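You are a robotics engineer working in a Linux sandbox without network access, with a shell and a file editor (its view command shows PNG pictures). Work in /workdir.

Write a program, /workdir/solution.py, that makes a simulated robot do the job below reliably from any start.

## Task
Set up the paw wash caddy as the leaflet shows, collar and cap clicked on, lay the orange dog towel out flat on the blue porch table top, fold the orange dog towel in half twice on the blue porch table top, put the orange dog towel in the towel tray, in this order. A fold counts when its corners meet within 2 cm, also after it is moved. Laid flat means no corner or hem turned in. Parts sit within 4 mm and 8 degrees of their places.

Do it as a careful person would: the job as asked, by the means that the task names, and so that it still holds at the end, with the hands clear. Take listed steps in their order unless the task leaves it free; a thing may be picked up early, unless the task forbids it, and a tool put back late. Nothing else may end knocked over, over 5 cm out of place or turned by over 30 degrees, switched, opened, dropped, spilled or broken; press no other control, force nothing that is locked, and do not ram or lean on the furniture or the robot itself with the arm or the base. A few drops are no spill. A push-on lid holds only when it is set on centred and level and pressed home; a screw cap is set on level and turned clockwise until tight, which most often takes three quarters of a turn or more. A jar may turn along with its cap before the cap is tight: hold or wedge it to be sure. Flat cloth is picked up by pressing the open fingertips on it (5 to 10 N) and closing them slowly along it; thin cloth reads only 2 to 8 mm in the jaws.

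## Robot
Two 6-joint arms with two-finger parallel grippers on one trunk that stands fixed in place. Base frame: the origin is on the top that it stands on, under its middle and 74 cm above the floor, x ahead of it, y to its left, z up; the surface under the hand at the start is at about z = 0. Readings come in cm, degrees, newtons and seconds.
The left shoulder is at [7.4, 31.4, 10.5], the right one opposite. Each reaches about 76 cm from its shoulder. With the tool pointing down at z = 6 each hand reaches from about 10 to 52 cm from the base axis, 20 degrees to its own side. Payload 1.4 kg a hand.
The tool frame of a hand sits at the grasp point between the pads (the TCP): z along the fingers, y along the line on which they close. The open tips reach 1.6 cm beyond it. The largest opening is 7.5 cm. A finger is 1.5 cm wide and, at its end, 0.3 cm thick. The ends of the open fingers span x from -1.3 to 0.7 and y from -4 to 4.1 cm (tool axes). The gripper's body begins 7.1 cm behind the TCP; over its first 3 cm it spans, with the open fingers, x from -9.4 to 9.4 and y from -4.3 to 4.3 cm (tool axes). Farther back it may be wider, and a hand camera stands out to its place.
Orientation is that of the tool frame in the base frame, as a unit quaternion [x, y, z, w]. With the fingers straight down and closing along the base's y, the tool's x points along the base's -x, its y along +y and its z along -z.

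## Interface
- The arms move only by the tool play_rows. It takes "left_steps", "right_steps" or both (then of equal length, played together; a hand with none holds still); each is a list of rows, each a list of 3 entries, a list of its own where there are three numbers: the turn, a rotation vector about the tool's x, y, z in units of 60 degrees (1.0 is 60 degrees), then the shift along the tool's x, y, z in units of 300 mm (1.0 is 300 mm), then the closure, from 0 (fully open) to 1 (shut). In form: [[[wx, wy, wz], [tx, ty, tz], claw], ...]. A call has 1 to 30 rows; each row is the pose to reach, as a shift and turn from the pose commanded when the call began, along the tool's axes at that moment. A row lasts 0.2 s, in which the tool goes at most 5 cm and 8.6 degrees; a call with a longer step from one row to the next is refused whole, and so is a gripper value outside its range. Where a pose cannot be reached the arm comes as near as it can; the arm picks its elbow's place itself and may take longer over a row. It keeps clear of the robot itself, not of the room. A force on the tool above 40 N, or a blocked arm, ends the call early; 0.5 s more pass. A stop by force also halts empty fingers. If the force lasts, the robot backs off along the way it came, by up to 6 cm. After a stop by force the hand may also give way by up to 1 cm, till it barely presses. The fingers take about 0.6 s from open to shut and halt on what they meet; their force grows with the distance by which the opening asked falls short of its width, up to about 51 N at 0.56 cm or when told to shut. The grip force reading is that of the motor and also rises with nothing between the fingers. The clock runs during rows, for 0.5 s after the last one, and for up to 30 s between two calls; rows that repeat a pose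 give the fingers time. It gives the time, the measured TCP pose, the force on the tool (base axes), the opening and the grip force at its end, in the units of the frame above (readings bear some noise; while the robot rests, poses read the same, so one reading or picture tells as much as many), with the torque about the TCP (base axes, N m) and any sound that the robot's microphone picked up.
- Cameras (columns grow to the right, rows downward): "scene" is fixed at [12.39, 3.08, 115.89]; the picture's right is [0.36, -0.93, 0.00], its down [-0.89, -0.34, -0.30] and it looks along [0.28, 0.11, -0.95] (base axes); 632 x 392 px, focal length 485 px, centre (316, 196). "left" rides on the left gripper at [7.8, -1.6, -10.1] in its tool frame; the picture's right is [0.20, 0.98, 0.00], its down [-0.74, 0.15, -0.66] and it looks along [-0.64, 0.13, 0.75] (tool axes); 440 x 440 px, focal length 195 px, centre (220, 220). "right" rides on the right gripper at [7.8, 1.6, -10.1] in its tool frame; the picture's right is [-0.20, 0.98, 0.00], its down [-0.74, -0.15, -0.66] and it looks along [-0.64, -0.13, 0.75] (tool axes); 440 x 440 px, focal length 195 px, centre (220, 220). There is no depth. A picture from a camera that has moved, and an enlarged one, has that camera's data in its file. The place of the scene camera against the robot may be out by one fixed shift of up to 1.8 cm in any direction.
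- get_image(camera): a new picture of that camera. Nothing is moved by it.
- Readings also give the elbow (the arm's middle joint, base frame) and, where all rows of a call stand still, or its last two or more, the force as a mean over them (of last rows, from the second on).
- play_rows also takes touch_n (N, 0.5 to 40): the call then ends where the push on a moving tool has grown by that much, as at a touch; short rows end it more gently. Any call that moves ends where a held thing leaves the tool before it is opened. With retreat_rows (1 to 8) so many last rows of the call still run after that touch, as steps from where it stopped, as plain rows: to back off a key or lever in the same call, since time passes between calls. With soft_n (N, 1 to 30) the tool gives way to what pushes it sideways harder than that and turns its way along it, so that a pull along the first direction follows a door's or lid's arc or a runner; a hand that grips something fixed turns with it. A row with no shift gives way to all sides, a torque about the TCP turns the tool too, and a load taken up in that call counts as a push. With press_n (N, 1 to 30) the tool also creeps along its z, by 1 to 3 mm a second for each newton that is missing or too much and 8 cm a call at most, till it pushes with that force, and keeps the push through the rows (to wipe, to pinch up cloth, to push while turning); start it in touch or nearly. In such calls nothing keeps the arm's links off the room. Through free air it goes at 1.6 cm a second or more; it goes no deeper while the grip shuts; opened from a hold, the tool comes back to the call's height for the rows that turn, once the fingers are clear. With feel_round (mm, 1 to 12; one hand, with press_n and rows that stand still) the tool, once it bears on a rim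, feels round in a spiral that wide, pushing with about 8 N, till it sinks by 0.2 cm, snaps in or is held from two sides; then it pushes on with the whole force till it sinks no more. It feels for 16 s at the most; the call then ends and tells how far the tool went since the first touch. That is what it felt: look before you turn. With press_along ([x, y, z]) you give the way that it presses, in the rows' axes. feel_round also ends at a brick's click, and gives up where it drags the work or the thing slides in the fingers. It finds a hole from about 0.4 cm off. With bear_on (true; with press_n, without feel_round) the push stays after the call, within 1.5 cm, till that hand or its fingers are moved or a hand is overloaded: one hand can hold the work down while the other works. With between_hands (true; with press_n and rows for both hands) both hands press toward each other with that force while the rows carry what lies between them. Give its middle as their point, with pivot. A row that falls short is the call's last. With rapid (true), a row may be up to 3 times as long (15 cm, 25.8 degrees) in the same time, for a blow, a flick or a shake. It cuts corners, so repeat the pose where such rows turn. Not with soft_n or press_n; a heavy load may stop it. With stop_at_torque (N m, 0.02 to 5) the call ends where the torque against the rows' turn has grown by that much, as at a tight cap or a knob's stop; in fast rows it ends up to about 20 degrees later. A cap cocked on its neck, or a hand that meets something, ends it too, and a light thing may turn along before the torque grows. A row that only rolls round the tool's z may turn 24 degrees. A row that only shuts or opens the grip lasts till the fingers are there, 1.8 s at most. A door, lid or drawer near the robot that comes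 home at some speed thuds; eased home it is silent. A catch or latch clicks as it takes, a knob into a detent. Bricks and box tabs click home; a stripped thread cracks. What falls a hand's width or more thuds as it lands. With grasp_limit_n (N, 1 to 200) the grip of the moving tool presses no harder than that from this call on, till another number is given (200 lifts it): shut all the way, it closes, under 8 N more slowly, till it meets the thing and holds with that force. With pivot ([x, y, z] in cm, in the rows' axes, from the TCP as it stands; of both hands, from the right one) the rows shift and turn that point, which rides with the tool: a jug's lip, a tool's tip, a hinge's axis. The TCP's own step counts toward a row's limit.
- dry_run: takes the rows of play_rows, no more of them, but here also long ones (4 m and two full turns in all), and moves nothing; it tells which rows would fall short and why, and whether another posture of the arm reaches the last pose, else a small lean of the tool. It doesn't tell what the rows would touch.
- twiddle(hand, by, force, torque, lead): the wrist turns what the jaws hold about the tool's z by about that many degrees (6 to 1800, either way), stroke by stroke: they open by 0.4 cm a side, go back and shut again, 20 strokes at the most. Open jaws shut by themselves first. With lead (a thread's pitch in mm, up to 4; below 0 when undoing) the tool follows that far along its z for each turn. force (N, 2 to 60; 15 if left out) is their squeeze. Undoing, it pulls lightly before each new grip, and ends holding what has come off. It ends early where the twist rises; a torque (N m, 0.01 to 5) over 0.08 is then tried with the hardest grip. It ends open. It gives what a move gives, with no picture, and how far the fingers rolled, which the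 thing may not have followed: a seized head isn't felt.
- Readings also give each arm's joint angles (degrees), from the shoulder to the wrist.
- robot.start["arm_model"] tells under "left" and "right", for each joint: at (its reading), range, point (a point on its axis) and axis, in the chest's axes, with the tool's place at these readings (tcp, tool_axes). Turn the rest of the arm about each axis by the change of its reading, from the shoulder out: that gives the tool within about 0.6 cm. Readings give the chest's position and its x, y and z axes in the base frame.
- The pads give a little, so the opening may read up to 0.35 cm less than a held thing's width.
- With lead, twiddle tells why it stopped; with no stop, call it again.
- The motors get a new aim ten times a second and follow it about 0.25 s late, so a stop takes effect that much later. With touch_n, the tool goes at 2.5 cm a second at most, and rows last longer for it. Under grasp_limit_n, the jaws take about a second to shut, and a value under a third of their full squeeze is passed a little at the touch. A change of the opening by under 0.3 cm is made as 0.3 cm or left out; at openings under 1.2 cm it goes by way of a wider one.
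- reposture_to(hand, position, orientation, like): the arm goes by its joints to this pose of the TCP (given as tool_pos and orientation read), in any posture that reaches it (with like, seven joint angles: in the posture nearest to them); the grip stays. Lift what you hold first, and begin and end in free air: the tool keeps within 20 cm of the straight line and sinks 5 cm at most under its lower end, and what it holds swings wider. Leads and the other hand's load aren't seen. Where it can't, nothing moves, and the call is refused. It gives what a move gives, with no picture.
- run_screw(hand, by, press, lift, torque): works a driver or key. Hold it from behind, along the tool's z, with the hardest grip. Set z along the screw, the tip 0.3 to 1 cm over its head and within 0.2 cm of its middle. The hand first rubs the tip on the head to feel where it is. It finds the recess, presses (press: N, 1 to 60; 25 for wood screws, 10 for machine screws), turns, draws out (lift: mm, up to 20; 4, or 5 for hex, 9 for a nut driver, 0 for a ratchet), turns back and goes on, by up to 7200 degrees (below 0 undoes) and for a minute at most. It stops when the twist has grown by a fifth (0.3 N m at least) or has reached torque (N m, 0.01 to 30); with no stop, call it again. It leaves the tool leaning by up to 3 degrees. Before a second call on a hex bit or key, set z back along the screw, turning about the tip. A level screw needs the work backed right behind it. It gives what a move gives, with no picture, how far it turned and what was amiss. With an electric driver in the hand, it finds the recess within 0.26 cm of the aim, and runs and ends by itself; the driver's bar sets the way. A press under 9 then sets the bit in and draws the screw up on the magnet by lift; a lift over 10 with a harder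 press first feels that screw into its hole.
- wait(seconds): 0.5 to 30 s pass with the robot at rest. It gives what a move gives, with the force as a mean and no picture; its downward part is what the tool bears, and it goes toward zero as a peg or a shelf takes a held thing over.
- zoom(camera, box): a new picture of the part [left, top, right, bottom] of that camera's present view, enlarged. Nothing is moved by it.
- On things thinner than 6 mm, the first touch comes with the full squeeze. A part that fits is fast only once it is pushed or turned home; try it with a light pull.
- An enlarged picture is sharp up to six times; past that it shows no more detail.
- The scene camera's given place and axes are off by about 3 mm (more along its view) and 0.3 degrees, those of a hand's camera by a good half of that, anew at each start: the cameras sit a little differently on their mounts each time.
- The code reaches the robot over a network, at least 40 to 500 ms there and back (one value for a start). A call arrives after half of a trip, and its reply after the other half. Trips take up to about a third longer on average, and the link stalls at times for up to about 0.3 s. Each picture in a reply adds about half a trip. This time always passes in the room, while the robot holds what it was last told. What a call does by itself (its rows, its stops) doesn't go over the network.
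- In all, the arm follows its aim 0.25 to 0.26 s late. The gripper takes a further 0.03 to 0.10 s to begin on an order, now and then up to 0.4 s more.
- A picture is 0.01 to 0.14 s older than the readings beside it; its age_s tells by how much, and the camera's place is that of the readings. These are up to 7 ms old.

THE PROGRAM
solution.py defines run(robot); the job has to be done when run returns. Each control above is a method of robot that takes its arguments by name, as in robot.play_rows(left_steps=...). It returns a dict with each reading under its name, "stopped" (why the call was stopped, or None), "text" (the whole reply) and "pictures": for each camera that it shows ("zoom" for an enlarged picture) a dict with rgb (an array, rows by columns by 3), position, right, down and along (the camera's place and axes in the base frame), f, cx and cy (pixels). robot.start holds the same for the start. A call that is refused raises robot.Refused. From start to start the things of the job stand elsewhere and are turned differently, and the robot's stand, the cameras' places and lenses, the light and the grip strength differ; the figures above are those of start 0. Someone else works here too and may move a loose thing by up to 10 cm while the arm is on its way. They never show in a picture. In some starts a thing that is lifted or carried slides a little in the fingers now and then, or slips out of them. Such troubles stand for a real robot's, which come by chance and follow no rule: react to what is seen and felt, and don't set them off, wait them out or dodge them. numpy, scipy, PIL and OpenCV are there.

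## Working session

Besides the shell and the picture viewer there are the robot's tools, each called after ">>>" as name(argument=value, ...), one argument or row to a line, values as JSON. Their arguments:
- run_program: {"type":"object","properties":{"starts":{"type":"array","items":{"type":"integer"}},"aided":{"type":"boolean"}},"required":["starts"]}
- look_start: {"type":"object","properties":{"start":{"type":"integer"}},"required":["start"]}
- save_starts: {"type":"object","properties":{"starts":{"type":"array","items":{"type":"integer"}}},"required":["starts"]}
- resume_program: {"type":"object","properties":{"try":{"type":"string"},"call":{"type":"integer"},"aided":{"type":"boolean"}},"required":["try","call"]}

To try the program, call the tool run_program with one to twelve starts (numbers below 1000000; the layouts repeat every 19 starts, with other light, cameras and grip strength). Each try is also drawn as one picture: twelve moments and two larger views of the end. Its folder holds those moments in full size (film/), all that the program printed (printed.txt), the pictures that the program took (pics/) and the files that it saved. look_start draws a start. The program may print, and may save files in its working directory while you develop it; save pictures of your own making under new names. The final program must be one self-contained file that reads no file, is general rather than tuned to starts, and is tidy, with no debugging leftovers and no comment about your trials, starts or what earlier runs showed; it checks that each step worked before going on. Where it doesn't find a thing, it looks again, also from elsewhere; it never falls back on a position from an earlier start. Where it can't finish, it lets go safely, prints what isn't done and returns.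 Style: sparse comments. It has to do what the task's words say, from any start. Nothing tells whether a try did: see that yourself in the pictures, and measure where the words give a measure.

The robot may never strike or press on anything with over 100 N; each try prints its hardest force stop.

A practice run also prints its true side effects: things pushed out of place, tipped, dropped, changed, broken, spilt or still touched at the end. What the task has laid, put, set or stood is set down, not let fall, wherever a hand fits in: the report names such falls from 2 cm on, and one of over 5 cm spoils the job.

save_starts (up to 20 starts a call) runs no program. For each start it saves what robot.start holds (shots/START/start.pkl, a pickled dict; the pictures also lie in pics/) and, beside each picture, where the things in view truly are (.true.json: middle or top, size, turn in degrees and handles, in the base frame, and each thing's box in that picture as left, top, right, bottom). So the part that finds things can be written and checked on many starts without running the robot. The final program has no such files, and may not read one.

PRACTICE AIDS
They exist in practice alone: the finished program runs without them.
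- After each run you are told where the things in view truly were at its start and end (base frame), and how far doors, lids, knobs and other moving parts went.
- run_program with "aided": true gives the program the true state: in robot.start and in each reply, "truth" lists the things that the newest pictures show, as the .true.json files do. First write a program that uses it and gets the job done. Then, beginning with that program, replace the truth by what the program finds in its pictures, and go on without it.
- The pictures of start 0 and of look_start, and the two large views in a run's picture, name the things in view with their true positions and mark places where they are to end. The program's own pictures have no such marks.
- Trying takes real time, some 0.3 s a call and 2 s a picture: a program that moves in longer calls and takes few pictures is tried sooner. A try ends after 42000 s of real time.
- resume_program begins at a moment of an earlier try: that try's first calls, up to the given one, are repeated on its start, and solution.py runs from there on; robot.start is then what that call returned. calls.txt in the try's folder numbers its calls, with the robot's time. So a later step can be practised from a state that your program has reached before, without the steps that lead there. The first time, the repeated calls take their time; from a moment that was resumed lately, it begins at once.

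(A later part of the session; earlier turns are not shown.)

View /workdir/v/m.jpg

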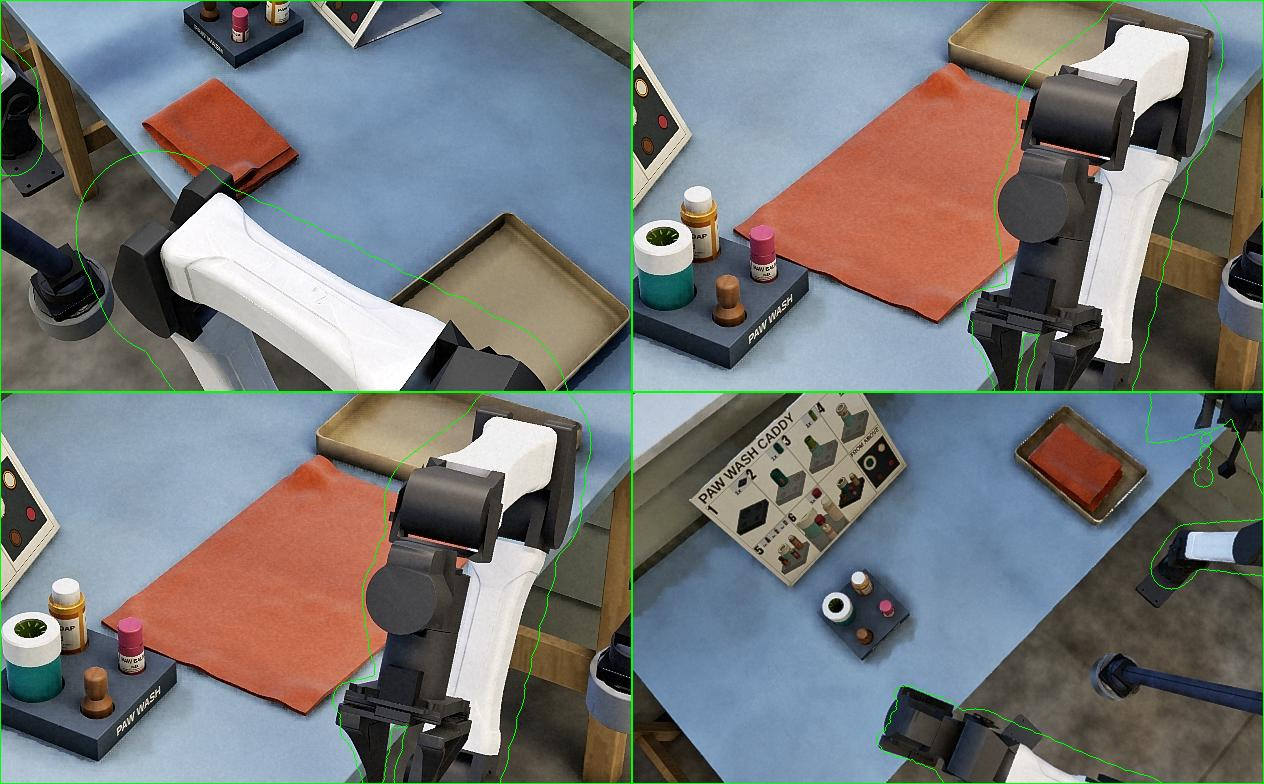

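```bash
cd /workdir && cat src/r_fold.py src/s_run.py
```

```text
# How far from the hem and from the side the cloth is pinned, the slant to the hem, the opening, the hand's tilt,
# the push, and the least that the cloth reads in the jaws.
Scoop = collections.namedtuple('Scoop', 'depth inset slant span tilt force least')
SCOOPS = {1: Scoop(2.85, 3.4, 0, 4.1, 8, 12, 0.2), 2: Scoop(3.3, 4.6, 0, 4.5, 8, 6, 0.33), 4: Scoop(5.7, 0, 33, 6.85, 13, 10, 0.75)}
# The free fingertip's way, as distance beyond the hem and added tilt. At a single hem it rises, so that the hem climbs it.
STROKES = {1: [(0.75, 1), (0.3, 1), (-0.05, -6), (-0.05, -14), (-0.4, -22), (-0.75, -24), (-1.1, -22), (-9, -16), (-9, -8)],
           2: [(0.7, 2), (0.15, 4), (-0.4, 6), (-0.9, 8), (-1.4, 10), (-1.95, 12), (-2.5, 14), (-9, 16), (-9, 16)],
           4: [(0.7, 1), (0.0, 2), (-0.7, 3), (-1.4, 4), (-2.1, 6), (-2.8, 8), (-3.5, 10), (-4.2, 10), (-9, 10), (-9, 10)]}
# The second fold shifts the layers against each other; the first one allows for half of that.
SHIFT, SKEW = (0.95, 0.6), (0.4, 1.0)
HAUL, DOWN = (6, 11.5), [(11.5, 11.8), (7, 8.8), (4, 5.8), (2, 3.8), (0, 1.1)]
BACK, END_Y, TRAY_TILT, TRAIL = 30, 2, 14, 28
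TAUT, STUB = 0.2, 1.5
# How far from the tray's middle the towel is laid, to leave its corners in view.
ROOM = (1.0, 1.4)
OVER = (0.35, -0.2)
# The second fold's way, as distance from the far end and height: up over the strip, then down.
RISE, FALL = [(33, 7.9), (26, 14.4), (18, 17.4), (12, 14.9)], [(7, 11.2), (3, 7.2), (1, 4.4)]
INTO_TRAY = [(18, 22), (16, 19), (10.5, 15.5), (5, 10), (1.5, 5.5), (0, 2.6)]
# How near the corners have to meet, and the error of measuring that. By the number of layers, how far a hem may lie within the outline.
MEET, DOUBT, LEDGE = 2.0, 0.14, {2: 3.5, 4: 7.0}
# Views of a stack of corners: heading against its diagonal, slope and distance.
ALL_ROUND = [(0, 55, 16)] + [(a, 33, 14) for a in np.linspace(-90, 90, 9)]
TRAY_AREA = grid((20, 56), (-48, -24), 6, 2.0)


class Folder(Spreader):
    """Folds the flat towel, near hem onto far hem and left end onto right end, and puts it away."""

    def sight_corner(self, arm, guess, a, b, layers, slack=2.5):
        """The corner whose hems run along about a and b, as a camera has it, or None."""
        size = vec(-8 - slack, 8 + slack)
        sheet = Sheet(guess[0] + size, guess[1] + size)
        sheet.red = ((sheet.X - guess) @ a > 0) & ((sheet.X - guess) @ b > 0)
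        e = self.cloth_view(arm, guess + 2 * (a + b), 4 + slack)
        rim = sheet.add(e, layers).rim[sheet.sure]
        rim = rim[np.linalg.norm(rim - guess, axis=1) < slack]
        seen = sheet.corner(rim[np.argmin(rim @ (a + b))], a, b) if len(rim) else None
        dbg('corner', arm and arm.side, guess[:2], None if seen is None else (seen - guess)[:2], 'tip', arm and self.tip(arm))  #DBG
        dbg_corner(e.view, sheet, seen, 0.3 * layers, arm)  #DBG
        return seen

    def refine(self, arm, guess, *how):
        seen = self.sight_corner(arm, guess, *how)
        return guess if seen is None else seen

    def take_hem(self, corners, inward, along, layers):
        """Scoops up a hem beside its corners. Gives how the hands are turned, the points held and the corners as seen."""
        depth, inset, slant, span, tilt, force, least = SCOOPS[layers]
        ways = {arm: inward * np.cos(np.radians(slant)) + along[arm] * np.sin(np.radians(slant)) for arm in corners}
        turns, corners = {}, dict(corners)
        for arm, c in corners.items():
            options = self.stances(arm, c + inset * along[arm] + (depth - span / 2) * ways[arm], -ways[arm], tilt, 0 if slant else 20)
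            if not options:
                raise Failed(f'the {arm.side} hand cannot reach the hem')
            turns[arm] = options[0][1]

        def grasps():
            return {arm: (c + depth * ways[arm] + inset * along[arm], turns[arm], -ways[arm]) for arm, c in corners.items()}

        self.hover(grasps(), span)
        self.poise(grasps(), span, 2.5 if layers == 1 else 7)
        for arm, c in corners.items():
            for camera in (arm, None):
                seen = self.sight_corner(camera, c, inward, along[arm], layers)
                if seen is not None:
                    corners[arm] = seen if layers < 4 else (seen + c) / 2
                    break
            else:
                raise Failed('the corner of the towel is not where it was')
        self.poise(grasps(), span, 1.5 + layers * LAYER)
        held = self.pin(grasps(), span, force, 0.3 * layers)
        dbg('holds', *[np.array([inward, along[arm]]) @ (p - corners[arm]) for arm, p in held.items()]); dbg('held at', *held.values())  #DBG
        strokes = {arm: np.array([(span, 0)] + [(np.clip((p - corners[arm]) @ ways[arm] + d, 0, span), more) for d, more in STROKES[layers]])
                   for arm, p in held.items()}
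        self.sweep(grasps(), strokes, 0.3 * layers)
        if min(arm.opening for arm in corners) < least:
            self.let_go({arm: -way for arm, way in ways.items()}, span)
            raise Failed('the fingers missed the hem')
        self.snap('shut', corners)  #DBG
        dbg_state(self, 'shut', False)  #DBG
        return turns, held, corners

    def drop_hem(self, arms, way, layers):
        """Lets a held hem fall that way; the fingers leave the cloth before the hand moves aside."""
        span, turns = min(OPEN, SCOOPS[layers].span + 0.6), {arm: arm.pose()[:3, :3] for arm in arms}
        self.snap('down', arms)  #DBG
        dbg_state(self, 'down', False)  #DBG
        self.play({arm: [arm.aim] * 2 for arm in arms}, {arm: 1 - (0.8 + 0.4 * layers) / OPEN for arm in arms})
        dbg('release tilt', *[np.degrees(np.arcsin(-R[:, 2] @ way)) for R in turns.values()])  #DBG
        if min(-R[:, 2] @ way for R in turns.values()) > 0.55:
            self.lead_through({arm: [self.tip(arm) + d * way + z * UP for d, z in ((1.5, 0.3), (span, 1.0))] for arm in arms}, turns, 1.0)
        else:
            self.glide({arm: [self.leaning(arm, self.tip(arm) + d * way + z * UP, turns[arm]) for d, z in ((0.3, 0.7), (span / 2, 1.5))]
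                        for arm in arms}, 0.8, span * vec(0.5, 0.7, 0.85, 1))
        self.lead_through({arm: [self.tip(arm) + z * UP for z in (3, 8)] for arm in arms}, turns, 2.0)

    def place_tips(self, goals, turns, speed=1.0):
        """Brings the tips to these points and makes up for what they fall short."""
        aims = dict(goals)
        for attempt in range(2):
            self.lead_through({arm: [p] for arm, p in aims.items()}, turns, speed)
            off = {arm: goals[arm] - self.tip(arm) for arm in goals}
            dbg('placed', *off.values())  #DBG
            if max(np.linalg.norm(d[:2]) for d in off.values()) < 0.3:
                break
            aims = {arm: aims[arm] + 0.6 * np.clip(off[arm], -1, 1) for arm in goals}

    @staticmethod
    def axes(C):
        """The ways from the near side to the far one, and from the right end to the left one."""
        v = unit(C[0] + C[1] - C[2] - C[3])
        return np.cross(v, UP), v

    def fold_across(self, C):
        """Lifts the near hem till the far one has slid within easy reach, and lays it on that."""
        left, right = self.arms
        u, v = self.axes(C)
        along = {arm: -arm.out * v for arm in self.arms}
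        turns, held, near = self.take_hem({left: C[0], right: C[3]}, u, along, 1)
        insets = {arm: (held[arm] - near[arm]) @ along[arm] for arm in self.arms}
        half = (np.linalg.norm(C[0] - C[3]) - sum(insets.values())) / 2 + TAUT
        middle = (self.tip(left) + self.tip(right)) / 2 * [1, 1, 0]
        anchor = self.home - HAUL[0] * ALONG
        self.lead_through({arm: [c + arm.out * half * v for c in (middle + 3 * UP, anchor + HAUL[1] * UP)] for arm in self.arms}, turns, 2.0)
        far = {arm: anchor + 19 * u + arm.out * LONG / 2 * v for arm in self.arms}

        def look(slack):
            for arm in self.arms:
                far[arm] = self.refine(arm, far[arm], -u, along[arm], 1, slack)

        def route(steps):
            return {arm: [far[arm] + (SKEW[arm is right] - STUB - d) * u + insets[arm] * along[arm]
                          + (h + SKEW[arm is right] * d / 24) * UP - SHIFT[arm is right] * (1 - d / 24) * v for d, h in steps]
                    for arm in self.arms}

        look(6.0)
        self.lead_through(route(DOWN[:2]), turns, 1.5)
        look(2.5)
        turns = {arm: about(v, SCOOPS[1].tilt + 10) @ turns[arm] for arm in self.arms}
        self.lead_through(route(DOWN[2:-1]), turns, 1.5)
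        look(1.5)
        self.snap('mid', self.arms)  #DBG
        self.place_tips({arm: p[0] for arm, p in route(DOWN[-1:]).items()}, turns)
        self.drop_hem(self.arms, u, 1)

    def fold_along(self, C):
        """Draws the strip to the left till the left hand reaches its right end, and lays the left end on that."""
        arm = self.left
        u, v = self.axes(C)
        turns, held, _ = self.take_hem({arm: C[1] + 0.7 * v}, -v, {arm: -u}, 2)
        a, b = (C[1] - held[arm]) @ v, (C[1] - held[arm]) @ u
        start, slide = self.tip(arm) * [1, 1, 0], max(2.5, END_Y - C[2, 1])
        inward = min(0.0, self.outline('caddy')[:, 0].min() - 4.5 - C[1, 0]) * ALONG
        self.lead_through({arm: [start + 2 * v + 2 * UP, start + slide * v + inward + 3 * UP]}, turns, 2.0)
        guess = C[2] + slide * v
        end = self.sight_corner(None, guess, v, -u, 2, 6) if self.in_plain_view(guess + grid((-6, 2), (-2, 6), 2)) else None
        if end is None:
            self.look_down_on(self.right, guess)
            end = self.sight_corner(self.right, guess, v, -u, 2, 6)
            self.park([self.right], TOWEL_AREA)
        if end is None:
            raise Failed('the end of the towel is not where it was')
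        dbg_state(self, 'drag', False)  #DBG
        line = (self.tip(arm) - end + b * u) * [1, 1, 0]
        dbg('a', a, 'a_eff', LONG - np.linalg.norm(line), 'b', b, arm.opening)  #DBG
        turns = {arm: about(UP, heading(line) - heading(v)) @ turns[arm]}
        u, v = np.cross(unit(line), UP), unit(line)

        def route(steps):
            return {arm: [end + (a + d - OVER[1]) * v - (b + OVER[0]) * u + h * UP for d, h in steps]}

        self.lead_through(route(RISE), turns, 2.0)
        end = (end + self.refine(arm, end, v, -u, 2)) / 2
        turns = {arm: about(u, SCOOPS[2].tilt + BACK) @ turns[arm]}
        self.lead_through(route(RISE[-1:] + FALL[:2]), turns, 1.5)
        dbg('third', self.refine(arm, end, v, -u, 2, 1.5), end)  #DBG
        self.lead_through(route(FALL[2:]), turns, 1.5)
        self.place_tips({arm: route([(0, 1.9)])[arm][0]}, turns)
        self.drop_hem([arm], -v, 2)

    def stow(self, C):
        """Takes the folded towel by its four corners, turns it a quarter and lays it down into the tray."""
        arm = self.right
        if self.moved('tray'):
            self.fence_tray()
        u, v = self.axes(C)
        turns, held, _ = self.take_hem({arm: C[2] - 0.2 * v}, v, {arm: -u}, 4)
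        p, R = self.tip(arm) * [1, 1, 0], turns[arm]
        tray = self.place('tray')
        swing = wrap(heading(tray[:3, 0] * np.sign(tray[0, 0])) - heading(v))
        S, trail, way = about(UP, swing), about(UP, TRAIL) @ v, about(UP, SCOOPS[4].slant) @ v
        goal = tray[:3, 3] * [1, 1, 0] + S @ (held[arm] - C[2] + (ROOM[1] - LONG / 4) * v + (SHORT / 4 - ROOM[0]) * u)
        here, there = p + 8 * trail + 25 * UP, goal + INTO_TRAY[0][0] * S @ trail + 25 * UP
        self.lead_through({arm: [p + 5 * UP, p + 2 * trail + 13 * UP, here]}, turns, 1.5)
        dbg_state(self, 'hang', False); dbg('opening', arm.opening)  #DBG
        self.carry({arm: [self.leaning(arm, here + t * (there - here), about(UP, t * swing) @ R) for t in (0.25, 0.5, 0.75, 1)]}, 2.0)
        self.lead_through({arm: [goal + d * S @ trail + h * UP for d, h in INTO_TRAY]},
                          {arm: S @ about(square_to(way), TRAY_TILT) @ R}, 1.2)
        dbg('opening', arm.opening)  #DBG
        self.drop_hem([arm], -S @ way, 4)

    def sight_stack(self, arm, C, k, layers, floor=0.0):
        """The cloth's own corners that lie by corner k of its outline C, as far as they show from all round."""
        c, inward = C[k] + (floor + 0.1 + layers * LAYER / 2) * UP, heading(unit(C[k - 1] - C[k]) + unit(C[k - 3] - C[k]))
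        views = []
        for yaw, slope, far in [(arm.bearing(c) - inward, 85, 20)] + ALL_ROUND:
            q = self.close_view(arm, c, inward + yaw, slope, far, ['towel'])
            if q is not None:
                self.travel(arm, q, 0, ignore=['towel'] if views else [])
                views.append(self.look(arm, c, 6))
        self.look_down_on(arm, c)
        dbg_round(self, arm, views, c, inward, 'tray' if floor else 'quarter' if layers == 4 else 'half_' + arm.side)  #DBG
        if len(views) < 2:
            raise Failed('the corners of the towel lie out of sight')
        return find_corners(views, c, inward, layers)

    def check_fold(self, layers, leeway):
        """Makes sure that the corners meet. Gives the outline's corners, the open ones set amid the cloth's own."""
        sheet = self.see_towel(layers)
        dbg_state(self, {2: 'half', 4: 'quarter'}[layers]); dbg_keep(self, {2: 'half', 4: 'quarter'}[layers])  #DBG
        if not sheet.is_folded(LONG * 2 / layers, SHORT / 2) or sheet.ledge() > LEDGE[layers]:
            raise Failed('the fold is not straight')
        outline, C = sheet.corners(), sheet.corners()
        for arm, k, least in {2: [(self.left, 1, 2), (self.right, 2, 1)], 4: [(self.right, 2, 3)]}[layers]:
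            stack = self.sight_stack(arm, outline, k, layers)
            if len(stack) < max(1, least - 2 * leeway) or breadth(stack) > MEET + leeway:
                raise Failed('the corners of the fold do not meet')
            C[k] = stack.mean(0) * [1, 1, 0]
            if layers == 2:
                self.park([arm], TOWEL_AREA)
        return C

    def check_tray(self, leeway):
        """Makes sure that the towel lies in the tray with its corners together. Tells if that is beyond doubt."""
        sheet, tray = self.see_towel(4, TRAY_AREA), self.place('tray')
        inside = (np.abs(apply(inv(tray), sheet.rim)[:, :2]) < Tray.half).all(1)
        dbg('stowed?', inside.mean(), sheet.area, sheet.box()[:, :2].round(1).tolist()); dbg_state(self, 'tray'); dbg_keep(self, 'tray')  #DBG
        if inside.mean() < 0.9 or sheet.area > 1.3 * LONG * SHORT / 4:
            raise Failed('the towel does not lie folded in the tray')
        C = sheet.box() if sheet.corners() is None else sheet.corners()
        stack = self.sight_stack(self.right, C, np.argmin(C @ tray[:3, :2].sum(1) * np.sign(tray[0, 0])), 4, 0.4)
        self.park([self.right], TRAY_AREA)
        if len(stack) < 4 - 2 * leeway or breadth(stack) > MEET - DOUBT + leeway:
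            raise Failed('the corners do not meet in the tray')
        return len(stack) == 4 and breadth(stack) < MEET

    def step(self, move, layers, leeway):
        """Checks a fold and makes the next move; again if that went wrong and the fold is still whole."""
        for attempt in range(4):
            C = self.check_fold(layers, leeway)
            self.done = STEPS[:2 + layers // 2]
            try:
                return move(C)
            except Failed as why:
                print('Folding the towel goes on after this:', why)
                dbg('FAILED', why)  #DBG
        raise Failed('the folded towel could not be taken')

    def put_towel_away(self):
        """Takes the towel through its steps; where one has not worked, it is laid flat again."""
        self.choose_place()
        for attempt in range(20):
            leeway = np.interp(attempt, [8, 14, 19], [0, 0.1, 1])
            self.done = STEPS[:1]
            sheet = self.spread()
            self.done = STEPS[:2]
            dbg_state(self, 'flat'); dbg_keep(self, 'flat')  #DBG
            try:
                self.fold_across(sheet.corners())
                self.step(self.fold_along, 2, leeway)
                self.step(self.stow, 4, leeway)
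                self.done = STEPS if self.check_tray(leeway) else STEPS[:-1]
                return
            except Failed as why:
                print('Folding the towel begins again after this:', why)
                dbg('FAILED', why)  #DBG
        raise Failed('the towel did not stay folded')
STEPS = ['setting up the caddy', 'laying the towel flat', 'the first fold', 'the second fold', 'putting the towel in the tray']


def give_up(worker):
    """Sets down whatever the hands still hold and lifts them clear."""
    try:
        if worker.holds():
            worker.set_down()
        worker.hold(None, None)
        worker.free_hands()
    except Failed as why:
        print('The hands could not be cleared:', why)


def run(robot):
    worker = Folder(robot)
    try:
        worker.ready_left()
        worker.assemble()
        worker.done.append(STEPS[0])
        worker.ready_right()
        dbg_keep(worker, 'both')  #DBG
        worker.put_towel_away()
        print('Done:', ', '.join(worker.done))
    except Exception as why:
        print('Stopped:', why)
        import traceback; dbg('STOPPED', traceback.format_exc())  #DBG
        print('Not done:', ', '.join(step for step in STEPS if step not in worker.done))
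        give_up(worker)
```

```bash
cd /workdir && cat src/p_cloth.py src/h_stack.py
```

```text
SPAN = 4.0
TOWEL_AREA = grid((20, 56), (-26, 22), 6, 2.0)


def middle_of(grasp, z, opening):
    """The middle between the fingertips. grasp: (point, turn, way); one tip is over that point, the other lies that way."""
    p, R, way = grasp
    jaw = R[:, 1] * np.sign(R[:, 1] @ way) * opening
    return vec(p[0], p[1], max(z, -jaw[2])) + jaw / 2


class Draper(Fitter):
    """Moves that handle cloth."""
    dice = np.random.default_rng(0)

    def tip(self, arm):
        T = arm.pose()
        return T[:3, 3] - tip_pose(np.zeros(3), T[:3, :3])[:3, 3]

    def stances(self, arm, p, across, tilt, slack=20):
        """Turns of the hand for a pinch at p whose jaws close along `across`, best first: (rating, R)."""
        out = []
        for off in range(-slack, slack + 1, 10):
            for yaw in heading(across) + off + vec(90, -90):
                for pitch in (0, 8, -8, 16, -16, 24, 32, 38) if abs(wrap(yaw - arm.bearing(p))) < 115 else ():
                    R = about(np.cross(UP, toward(heading(across) + off)), tilt) @ hand_pose(p, yaw, pitch)[:3, :3]
                    q = arm.ik(tip_pose(p * [1, 1, 0], R), margin=8)
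                    high = None if q is None else arm.ik(tip_pose(vec(p[0], p[1], 4), R), q, margin=4)
                    if high is not None:
                        room = self.clear(arm, [q], 4.0, ['towel'])
                        out.append((min(room, 1.5) - 3 * max(0, 0.5 - room) - 0.02 * abs(off) - 0.008 * abs(pitch)
                                    - 0.002 * abs(q[5]), R))
        return sorted(out, key=lambda o: -o[0])

    @staticmethod
    def finger_pose(grasp, z, opening):
        return tip_pose(middle_of(grasp, z, opening), grasp[1])

    def hover(self, grasps, span):
        for arm, (p, R, way) in grasps.items():
            self.travel(arm, arm.ik(self.leaning(arm, vec(p[0], p[1], 9) + way * span / 2, R)), 1 - span / OPEN)

    def poise(self, grasps, span, z):
        self.lead_through({arm: [middle_of(grasp, z, span)] for arm, grasp in grasps.items()},
                          {arm: grasp[1] for arm, grasp in grasps.items()}, 2.0)

    def pin(self, grasps, span, force, top):
        """Presses one fingertip of each hand on the cloth. Gives the points pressed."""
        self.glide({arm: [self.finger_pose(grasp, top - 0.1, span)] for arm, grasp in grasps.items()}, 0.7)
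        push = {arm: arm.strain(arm.q, self.tip(arm), -force * UP) for arm in grasps}
        self.play({arm: [arm.aim + t * push[arm] for t in (0.3, 0.6, 1)] for arm in grasps})
        if max(self.tip(arm)[2] for arm in grasps) > 2.1:
            self.relax(grasps)
            raise Failed('something hard lies under the cloth')
        return {arm: self.tip(arm) - R[:, 1] * np.sign(R[:, 1] @ way) * span / 2 for arm, (_, R, way) in grasps.items()}

    def sweep(self, grasps, strokes, top):
        """Sweeps the free fingertips up to the pressing ones. strokes: rows of opening and of tilt added to the hand's."""
        rows, done = {}, 1
        for arm, (p, R, way) in grasps.items():
            for share in (1, 0.85, 0.7, 0.5, 0):
                q = [arm.ik(self.finger_pose((p, about(square_to(way), share * tilt) @ R, way), top, max(width, 0.5)), arm.q, -3)
                     for width, tilt in strokes[arm]]
                if all(x is not None for x in q):
                    break
            else:
                raise Failed(f'the {arm.side} hand cannot reach the towel')
            dbg('share', share)  #DBG
            rows[arm] = [arm.aim + x - q[0] for x in q + 2 * q[-1:]]
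        for lead_in in (0, 3, 3):
            todo = {arm: [*np.linspace(arm.aim, rows[arm][done], lead_in + 2)[1:-1], *rows[arm][done:]] for arm in grasps}
            widths = {arm: np.r_[[strokes[arm][done, 0]] * lead_in, strokes[arm][done:, 0]] for arm in grasps}
            if 'left the tool' not in (self.play(todo, {arm: 1 - widths[arm] / OPEN for arm in grasps})['stopped'] or ''):
                break
            done = max(1, min(np.sum(strokes[arm][:, 0] > arm.opening) for arm in grasps))
        dbg('shut', *[np.r_[self.tip(a) - grasps[a][0], a.opening, _STATE['reply'][a.side + '_gripper_force']] for a in grasps])  #DBG
        self.relax(grasps, {arm: 1 for arm in grasps})
        dbg('grip', *[a.opening for a in grasps])  #DBG

    def pinch(self, grasps):
        """Picks up a pleat of flat cloth; a hand that misses tries again a little farther in."""
        todo = grasps
        for force, dip in ((8, 8), (13, 4), (13, 12)):
            self.poise(todo, SPAN, 2.5)
            pressed = self.pin(todo, SPAN, force, 0.3)
            dbg('pressed', *[np.r_[pressed[a] - todo[a][0], a.force[2]] for a in todo])  #DBG
            self.sweep(todo, {arm: np.linspace((SPAN, 0), (0, dip), 9) for arm in todo}, 0.3)
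            todo = {arm: (p - 0.7 * way, R, way) for arm, (p, R, way) in todo.items() if arm.opening < 0.22}
            if not todo:
                return
            self.let_go({arm: grasp[2] for arm, grasp in todo.items()}, SPAN, (2.5,))
        self.let_go({arm: grasp[2] for arm, grasp in grasps.items()})
        raise Failed('the fingers missed the towel')

    def snap(self, name, arms):  #DBG
        for arm in arms:  #DBG
            dbg_img(name + '_' + arm.side, self.look(arm, self.tip(arm), 4.5).rgb)  #DBG

    @staticmethod
    def has_cloth(arm):
        return arm.claw > 0.95 and arm.opening > 0.1

    def carry(self, routes, speed=2.5):
        """Moves the hands through their lists of poses, also on after a layer has slid out of a pinch."""
        first = next(iter(routes))
        holding = [arm for arm in routes if self.has_cloth(arm)]
        for attempt in range(3):
            P = np.array([T[:3, 3] for T in [first.pose()] + routes[first]])
            stopped = self.glide(routes, speed)['stopped']
            if not all(self.has_cloth(arm) for arm in holding):
                raise Failed('the towel slipped out of the fingers')
            if not stopped:
                return
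            if 'left the tool' not in stopped:
                break
            far = np.linalg.norm(P - first.pose()[:3, 3], axis=1)
            leg = np.argmin(far[:-1] + far[1:] - np.linalg.norm(np.diff(P, axis=0), axis=1))
            routes = {arm: poses[leg:] for arm, poses in routes.items()}
        raise Failed(f'a hand was stopped: {stopped}')

    def glide(self, routes, speed, openings=None):
        """Moves the hands together through their lists of poses. openings: of the jaws, row by row."""
        for arm in routes:
            if not arm.synced:
                self.sync(arm)
        paths, last = {arm: [] for arm in routes}, {arm: arm.q for arm in routes}
        for goals in zip(*routes.values()):
            legs = {arm: (arm.pose(last[arm]), T) for arm, T in zip(routes, goals)}
            n = int(max(max(far / speed, angle / 5) for far, angle in (gap(*leg) for leg in legs.values()))) + 1
            for arm, leg in legs.items():
                for t in np.arange(1, n + 1) / n:
                    last[arm] = self.line(arm, [blend(*leg, t)], 99, last[arm])[-1]
                    paths[arm].append(last[arm])
        aims = {arm: [arm.aim] + self.lead(arm, path) for arm, path in paths.items()}
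        rows = {arm: [] for arm in routes}
        for k in range(1, len(aims[arm])):
            n = int(max(max(far / 4.8, angle / 8) for far, angle in
                        (gap(arm.chain(q[k - 1])[0], arm.chain(q[k])[0]) for arm, q in aims.items()))) + 1
            for arm, q in aims.items():
                rows[arm] += [q[k - 1] + (q[k] - q[k - 1]) * t / n for t in range(1, n + 1)]
        if openings is None:
            return self.play(rows)
        return self.play({arm: r + r[-1:] * (len(openings) - len(r)) for arm, r in rows.items()},
                         {arm: 1 - openings / OPEN for arm in rows})

    def lead_through(self, routes, turns, speed=2.5):
        """routes: {arm: points for the tips}; turns: {arm: how the hand is turned, if it can be}."""
        self.carry({arm: [self.leaning(arm, p, turns[arm]) for p in points] for arm, points in routes.items()}, speed)

    def let_go(self, ways, span=SPAN, heights=(3, 9)):
        """Opens each hand by moving only the finger that lies its way from the other, and lifts it."""
        aside = {arm: [self.leaning(arm, self.tip(arm) + way * span / 2, arm.pose()[:3, :3])] for arm, way in ways.items()}
        self.glide(aside, span / 7.9, span * vec(0, 0.3, 0.55, 0.8, 1))
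        self.lead_through({arm: [self.tip(arm) + z * UP for z in heights] for arm in ways},
                          {arm: arm.pose()[:3, :3] for arm in ways}, 2.0)

    def withdraw(self, arm):
        """Opens a hand where it is and lifts it."""
        if not arm.synced:
            self.sync(arm)
        if arm.opening < SPAN - 1:
            self.grip(arm, SPAN)
        if self.tip(arm)[2] < 7:
            self.follow(arm, [self.upward(arm, arm.q, arm.pose()[2, 3] + z) for z in (3, 6, 9)], 2.0)

    def free_hands(self):
        """Lays down what the hands still hold, well within the table, and lifts them."""
        holding = [arm for arm in self.arms if self.has_cloth(arm)]
        for arm in self.arms:
            if arm not in holding:
                self.withdraw(arm)
                if holding:
                    self.park([arm], TOWEL_AREA)
        if not holding:
            return
        x = self.home[0] + (22 if np.mean([self.tip(arm)[0] for arm in holding]) < self.home[0] + 15 else 7)
        paths = {}
        for arm in holding:
            if not arm.synced:
                self.sync(arm)
            goal = vec(x, arm.out * np.clip(arm.out * self.tip(arm)[1], 13 if holding[1:] else 9, 14), 0)
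            R = hand_pose(goal, arm.bearing(goal), 15)[:3, :3]
            paths[arm] = self.split(arm, [arm.ik(self.leaning(arm, goal + z * UP, R)) for z in (8, 1.5)], 2.0)
        self.play(paths)
        for arm in holding:
            self.withdraw(arm)

    def cloth_view(self, arm=None, at=None, pad=0.0):
        """Evidence in which whatever may hide the towel counts as unknown."""
        e = self.evidence(arm, at, pad)
        for name in self.marks if arm is None else ():
            top = self.outline(name)
            cv2.fillConvexPoly(e.free, cv2.convexHull(e.view.project(np.vstack([top, top * [1, 1, 0]])).astype(np.int32)), 0)
        e.free = np.maximum(e.free, cv2.dilate(e.maps['red'] * e.maps['lit'], np.ones((3, 3))) > 0.9)
        e.free[[0, -1]], e.free[:, [0, -1]] = 0, 0
        for name in self.filled:
            e.explain(PARTS[name], self.places[name])
        return e

    def look_into(self, arm, points, weights):
        """Brings the hand's camera to where it shows the most of these points, unless that would add little."""
        options = [(0, None)]
        for p, back in itertools.product(points[::len(points) // 10 + 1], (0, 7)):
            q = self.overhead(arm, p - back * toward(arm.bearing(p)))
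            if np.abs(q - arm.q).max() > 5:
                options.append((weights @ plainly(self.cameras[arm.side].at(arm.camera(q)), points, self.hand(arm, q), 1.25 * STEEP), q))
        gain, q = max(options, key=lambda o: o[0])
        if gain > 25:
            self.travel(arm, q)
        return gain > 25

    def see_towel(self, layers=1, area=TOWEL_AREA):
        """The towel's outline, from the scene camera and, where that can't see it, from the hands."""
        self.free_hands()
        self.park(self.arms, area)
        e = self.cloth_view(None, area, 3)
        sheet = Sheet((10, 66), (-56, 56)).add(e, layers)
        if not sheet.sure.all() or sheet.area < 100:
            sheet.add(self.cloth_view(), layers)
        for arm in self.arms:
            for looks in range(5):
                doubt = ~sheet.plain & (arm.out * sheet.rim[:, 1] > 0)
                if sheet.area < 100 and looks < 2:
                    self.look_down_on(arm, vec(34, (22 - 16 * looks) * arm.out, 0))
                elif not self.look_into(arm, sheet.rim[doubt], 3 - 2 * sheet.sure[doubt]):
                    break
                sheet.add(self.cloth_view(arm), layers)
            if looks:
                self.park([arm], area)
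        dbg_sheet(self, sheet, e)  #DBG
        if sheet.area < 100:
            raise Failed('the towel was not found')
        return sheet
PER_CM, HEM = 25, 0.45
ANGLES = np.arange(48) * np.pi / 24


def facing(view, c):
    """The 8 cm round the point c, as a level camera that looks straight at it would show them."""
    z = unit(c - view.eye)
    x = unit(np.cross(z, UP))
    n = 8 * PER_CM
    new = View(None, frame(view.eye, np.c_[x, np.cross(z, x), z]), PER_CM * np.linalg.norm(c - view.eye), (n / 2, n / 2))
    uv = view.project(view.eye + new.ray(np.dstack(np.meshgrid(range(n), range(n)))))
    new.rgb, new.valid = sample(blurred(view.rgb, 0.25 * view.f / new.f), uv), view.inside(uv, 2)
    return new


def cloth_edges(view):
    """For each of the angles, a map of the thin edges on the cloth that run that way."""
    L = np.log(view.rgb + 10)
    red, rest = L[..., 0], L[..., 1:].mean(2)
    bands = np.dstack([red, 0.5 * rest, 0.7 * (red - rest)])
    gx, gy = (ndimage.gaussian_filter(bands, (0.8, 0.8, 0), order=order) for order in ((0, 1, 0), (1, 0, 0)))
    doubled = ((gx + 1j * gy) ** 2).sum(2)
    size, angle = np.sqrt(np.abs(doubled)) + 1e-6, np.angle(doubled) / 2
    uv, n = np.dstack(np.meshgrid(*[range(len(size))] * 2)), np.dstack([np.cos(angle), np.sin(angle)])
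    beside = (sample(size, uv + 2.2 * n) + sample(size, uv - 2.2 * n)) / 2
    crest = size >= np.maximum(sample(size, uv + n), sample(size, uv - n))
    cloth = cv2.dilate(np.float32(ramp(blurred(red - L[..., 1], 1.5), 0.25, 0.45)), np.ones((5, 5)))
    edge = ramp(size - beside, 0.005, 0.024) * ramp(beside / size, 0.7, 0.55) * crest * cloth * view.valid
    return 2 * [cv2.dilate(np.float32(edge * np.exp(-(4 * wrap(angle + np.pi / 2 - a, np.pi)) ** 2)), np.ones((3, 3)))
                for a in ANGLES[:24]]


def slid(img, d):
    return cv2.warpAffine(img, np.float32([[1, 0, -d[0]], [0, 1, -d[1]]]), img.shape[::-1])


def along_ray(img, angle, near, far):
    """The mean of a map over a piece of the ray that leaves each pixel at this angle."""
    r = int(far + 2)
    y, x = np.mgrid[-r:r + 1, -r:r + 1]
    t, off = x * np.cos(angle) + y * np.sin(angle), y * np.cos(angle) - x * np.sin(angle)
    kernel = ramp(t, near - 0.5, near + 0.5) * ramp(t, far + 0.5, far - 0.5) * ramp(np.abs(off), 1, 0)
    return cv2.filter2D(img, -1, np.float32(kernel / kernel.sum()))


def corner_map(view, c, inward):
    """How much each pixel looks like a corner of the cloth: two hems that end at a short upright edge."""
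    edges = cloth_edges(view)
    rays = np.array([along_ray(e, a, 0.07 * PER_CM, 0.5 * PER_CM) for e, a in zip(edges, ANGLES)])
    rays = rays - 1.5 * np.roll(rays, 24, 0)
    up = view.project(c + HEM / 2 * UP) - view.project(c)
    half = np.linalg.norm(up)
    hems = []
    for side in (45, -45):
        ways = np.array([toward(inward + side + a) + b * UP for a in range(-20, 21, 5) for b in np.linspace(-0.6, 0.6, 11)])
        d = view.project(c + 0.5 * ways) - view.project(c)
        lower = 2 * ramp(unit(c - view.eye) @ toward(inward - side), 0.1, 0.35) * (half > 2.2)
        hems.append(np.max([(slid(rays[k], up) + lower * slid(rays[k], -up)) / (1 + lower)
                            for k in set(np.rint(np.arctan2(d[:, 1], d[:, 0]) / ANGLES[1]).astype(int))], 0, initial=0))
    post = np.minimum(*hems) * (half <= 2.2)
    plumb = round(np.arctan2(-up[1], -up[0]) / ANGLES[1])
    for k in range(plumb - 3, plumb + 4) if half > 2.2 else ():
        short, step = along_ray(edges[k], ANGLES[k], -half / 2, half / 2), 1.8 * half * vec(np.cos(ANGLES[k]), np.sin(ANGLES[k]))
        post = np.maximum(post, along_ray(edges[k], ANGLES[k], 1.2 - half, half - 1.2) - 0.85 * (slid(short, step) + slid(short, -step)))
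    score = (((hems[0] + 0.02) ** 0.4 + (hems[1] + 0.02) ** 0.4 + 3 * (post + 0.03) ** 0.4) / 5) ** 2.5
    return np.float32(np.maximum(score - 0.39, 0))


def best_corners(views, maps, shifts, c, step, slack, count):
    """The points near c that most views take for corners, within slack pixels, and their scores."""
    X = c + np.stack(np.meshgrid(*[np.arange(-3, 3.1, step)] * 2, np.arange(-1.8, 2.2, step)), -1).reshape(-1, 3)
    uv = np.array([view.project(X) + shift for view, shift in zip(views, shifts)])
    votes = np.array([sample(blurred(widened(m ** 1.5, slack), max(1, slack / 2)), at) for m, at in zip(maps, uv)])
    likely = votes.mean(0) >= 0.04 * votes.mean(0).max()
    X, uv, votes = X[likely], uv[:, likely], votes[:, likely]
    found, scores = [], []
    for _ in range(count):
        k = votes.mean(0).argmax()
        found.append(X[k])
        scores.append(votes[:, k].mean() ** (1 / 1.5))
        votes = votes * ramp(np.linalg.norm(uv - uv[:, k, None], axis=2), slack + 2, slack + 6) * (np.linalg.norm(X - X[k], axis=1) > 0.42)
    return np.array(found), np.array(scores)


def widened(img, radius):
    return cv2.dilate(img, cv2.getStructuringElement(cv2.MORPH_ELLIPSE, (2 * round(radius) + 1,) * 2))


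def find_corners(views, c, inward, count):
    """Those of the cloth's `count` corners near c that show clearly; the cloth lies toward the heading `inward`."""
    views = [facing(view, c) for view in views]
    maps = [corner_map(view, c, inward) for view in views]
    shifts, tries = np.zeros((len(views), 2)), grid((-36, 36), (-36, 36), 1)[:, :2]
    prior = (1 + (tries ** 2).sum(1) / 36) ** -0.2
    for slack in (8, 5, 3, 2):
        found, scores = best_corners(views, maps, shifts, c, 0.2 if slack > 3 else 0.12, slack, count)
        shifts = [tries[np.argmax(prior * (scores @ sample(blurred(widened(m, slack / 2), 1.5), view.project(found)[:, None] + tries)))]
                  for view, m in zip(views, maps)]
    found, scores = best_corners(views, maps, shifts, c, 0.1, 2, count)
    dbg('STACK', found.round(2).tolist(), scores, 'breadth', round(breadth(found), 2), 'views', len(views), 'shift', np.abs(shifts).max())  #DBG
    return found[scores > 0.18]


def breadth(points):
    """The greatest level distance between two of these points."""
    return np.linalg.norm(points[:, None, :2] - points[:, :2], axis=2).max(initial=0)
```

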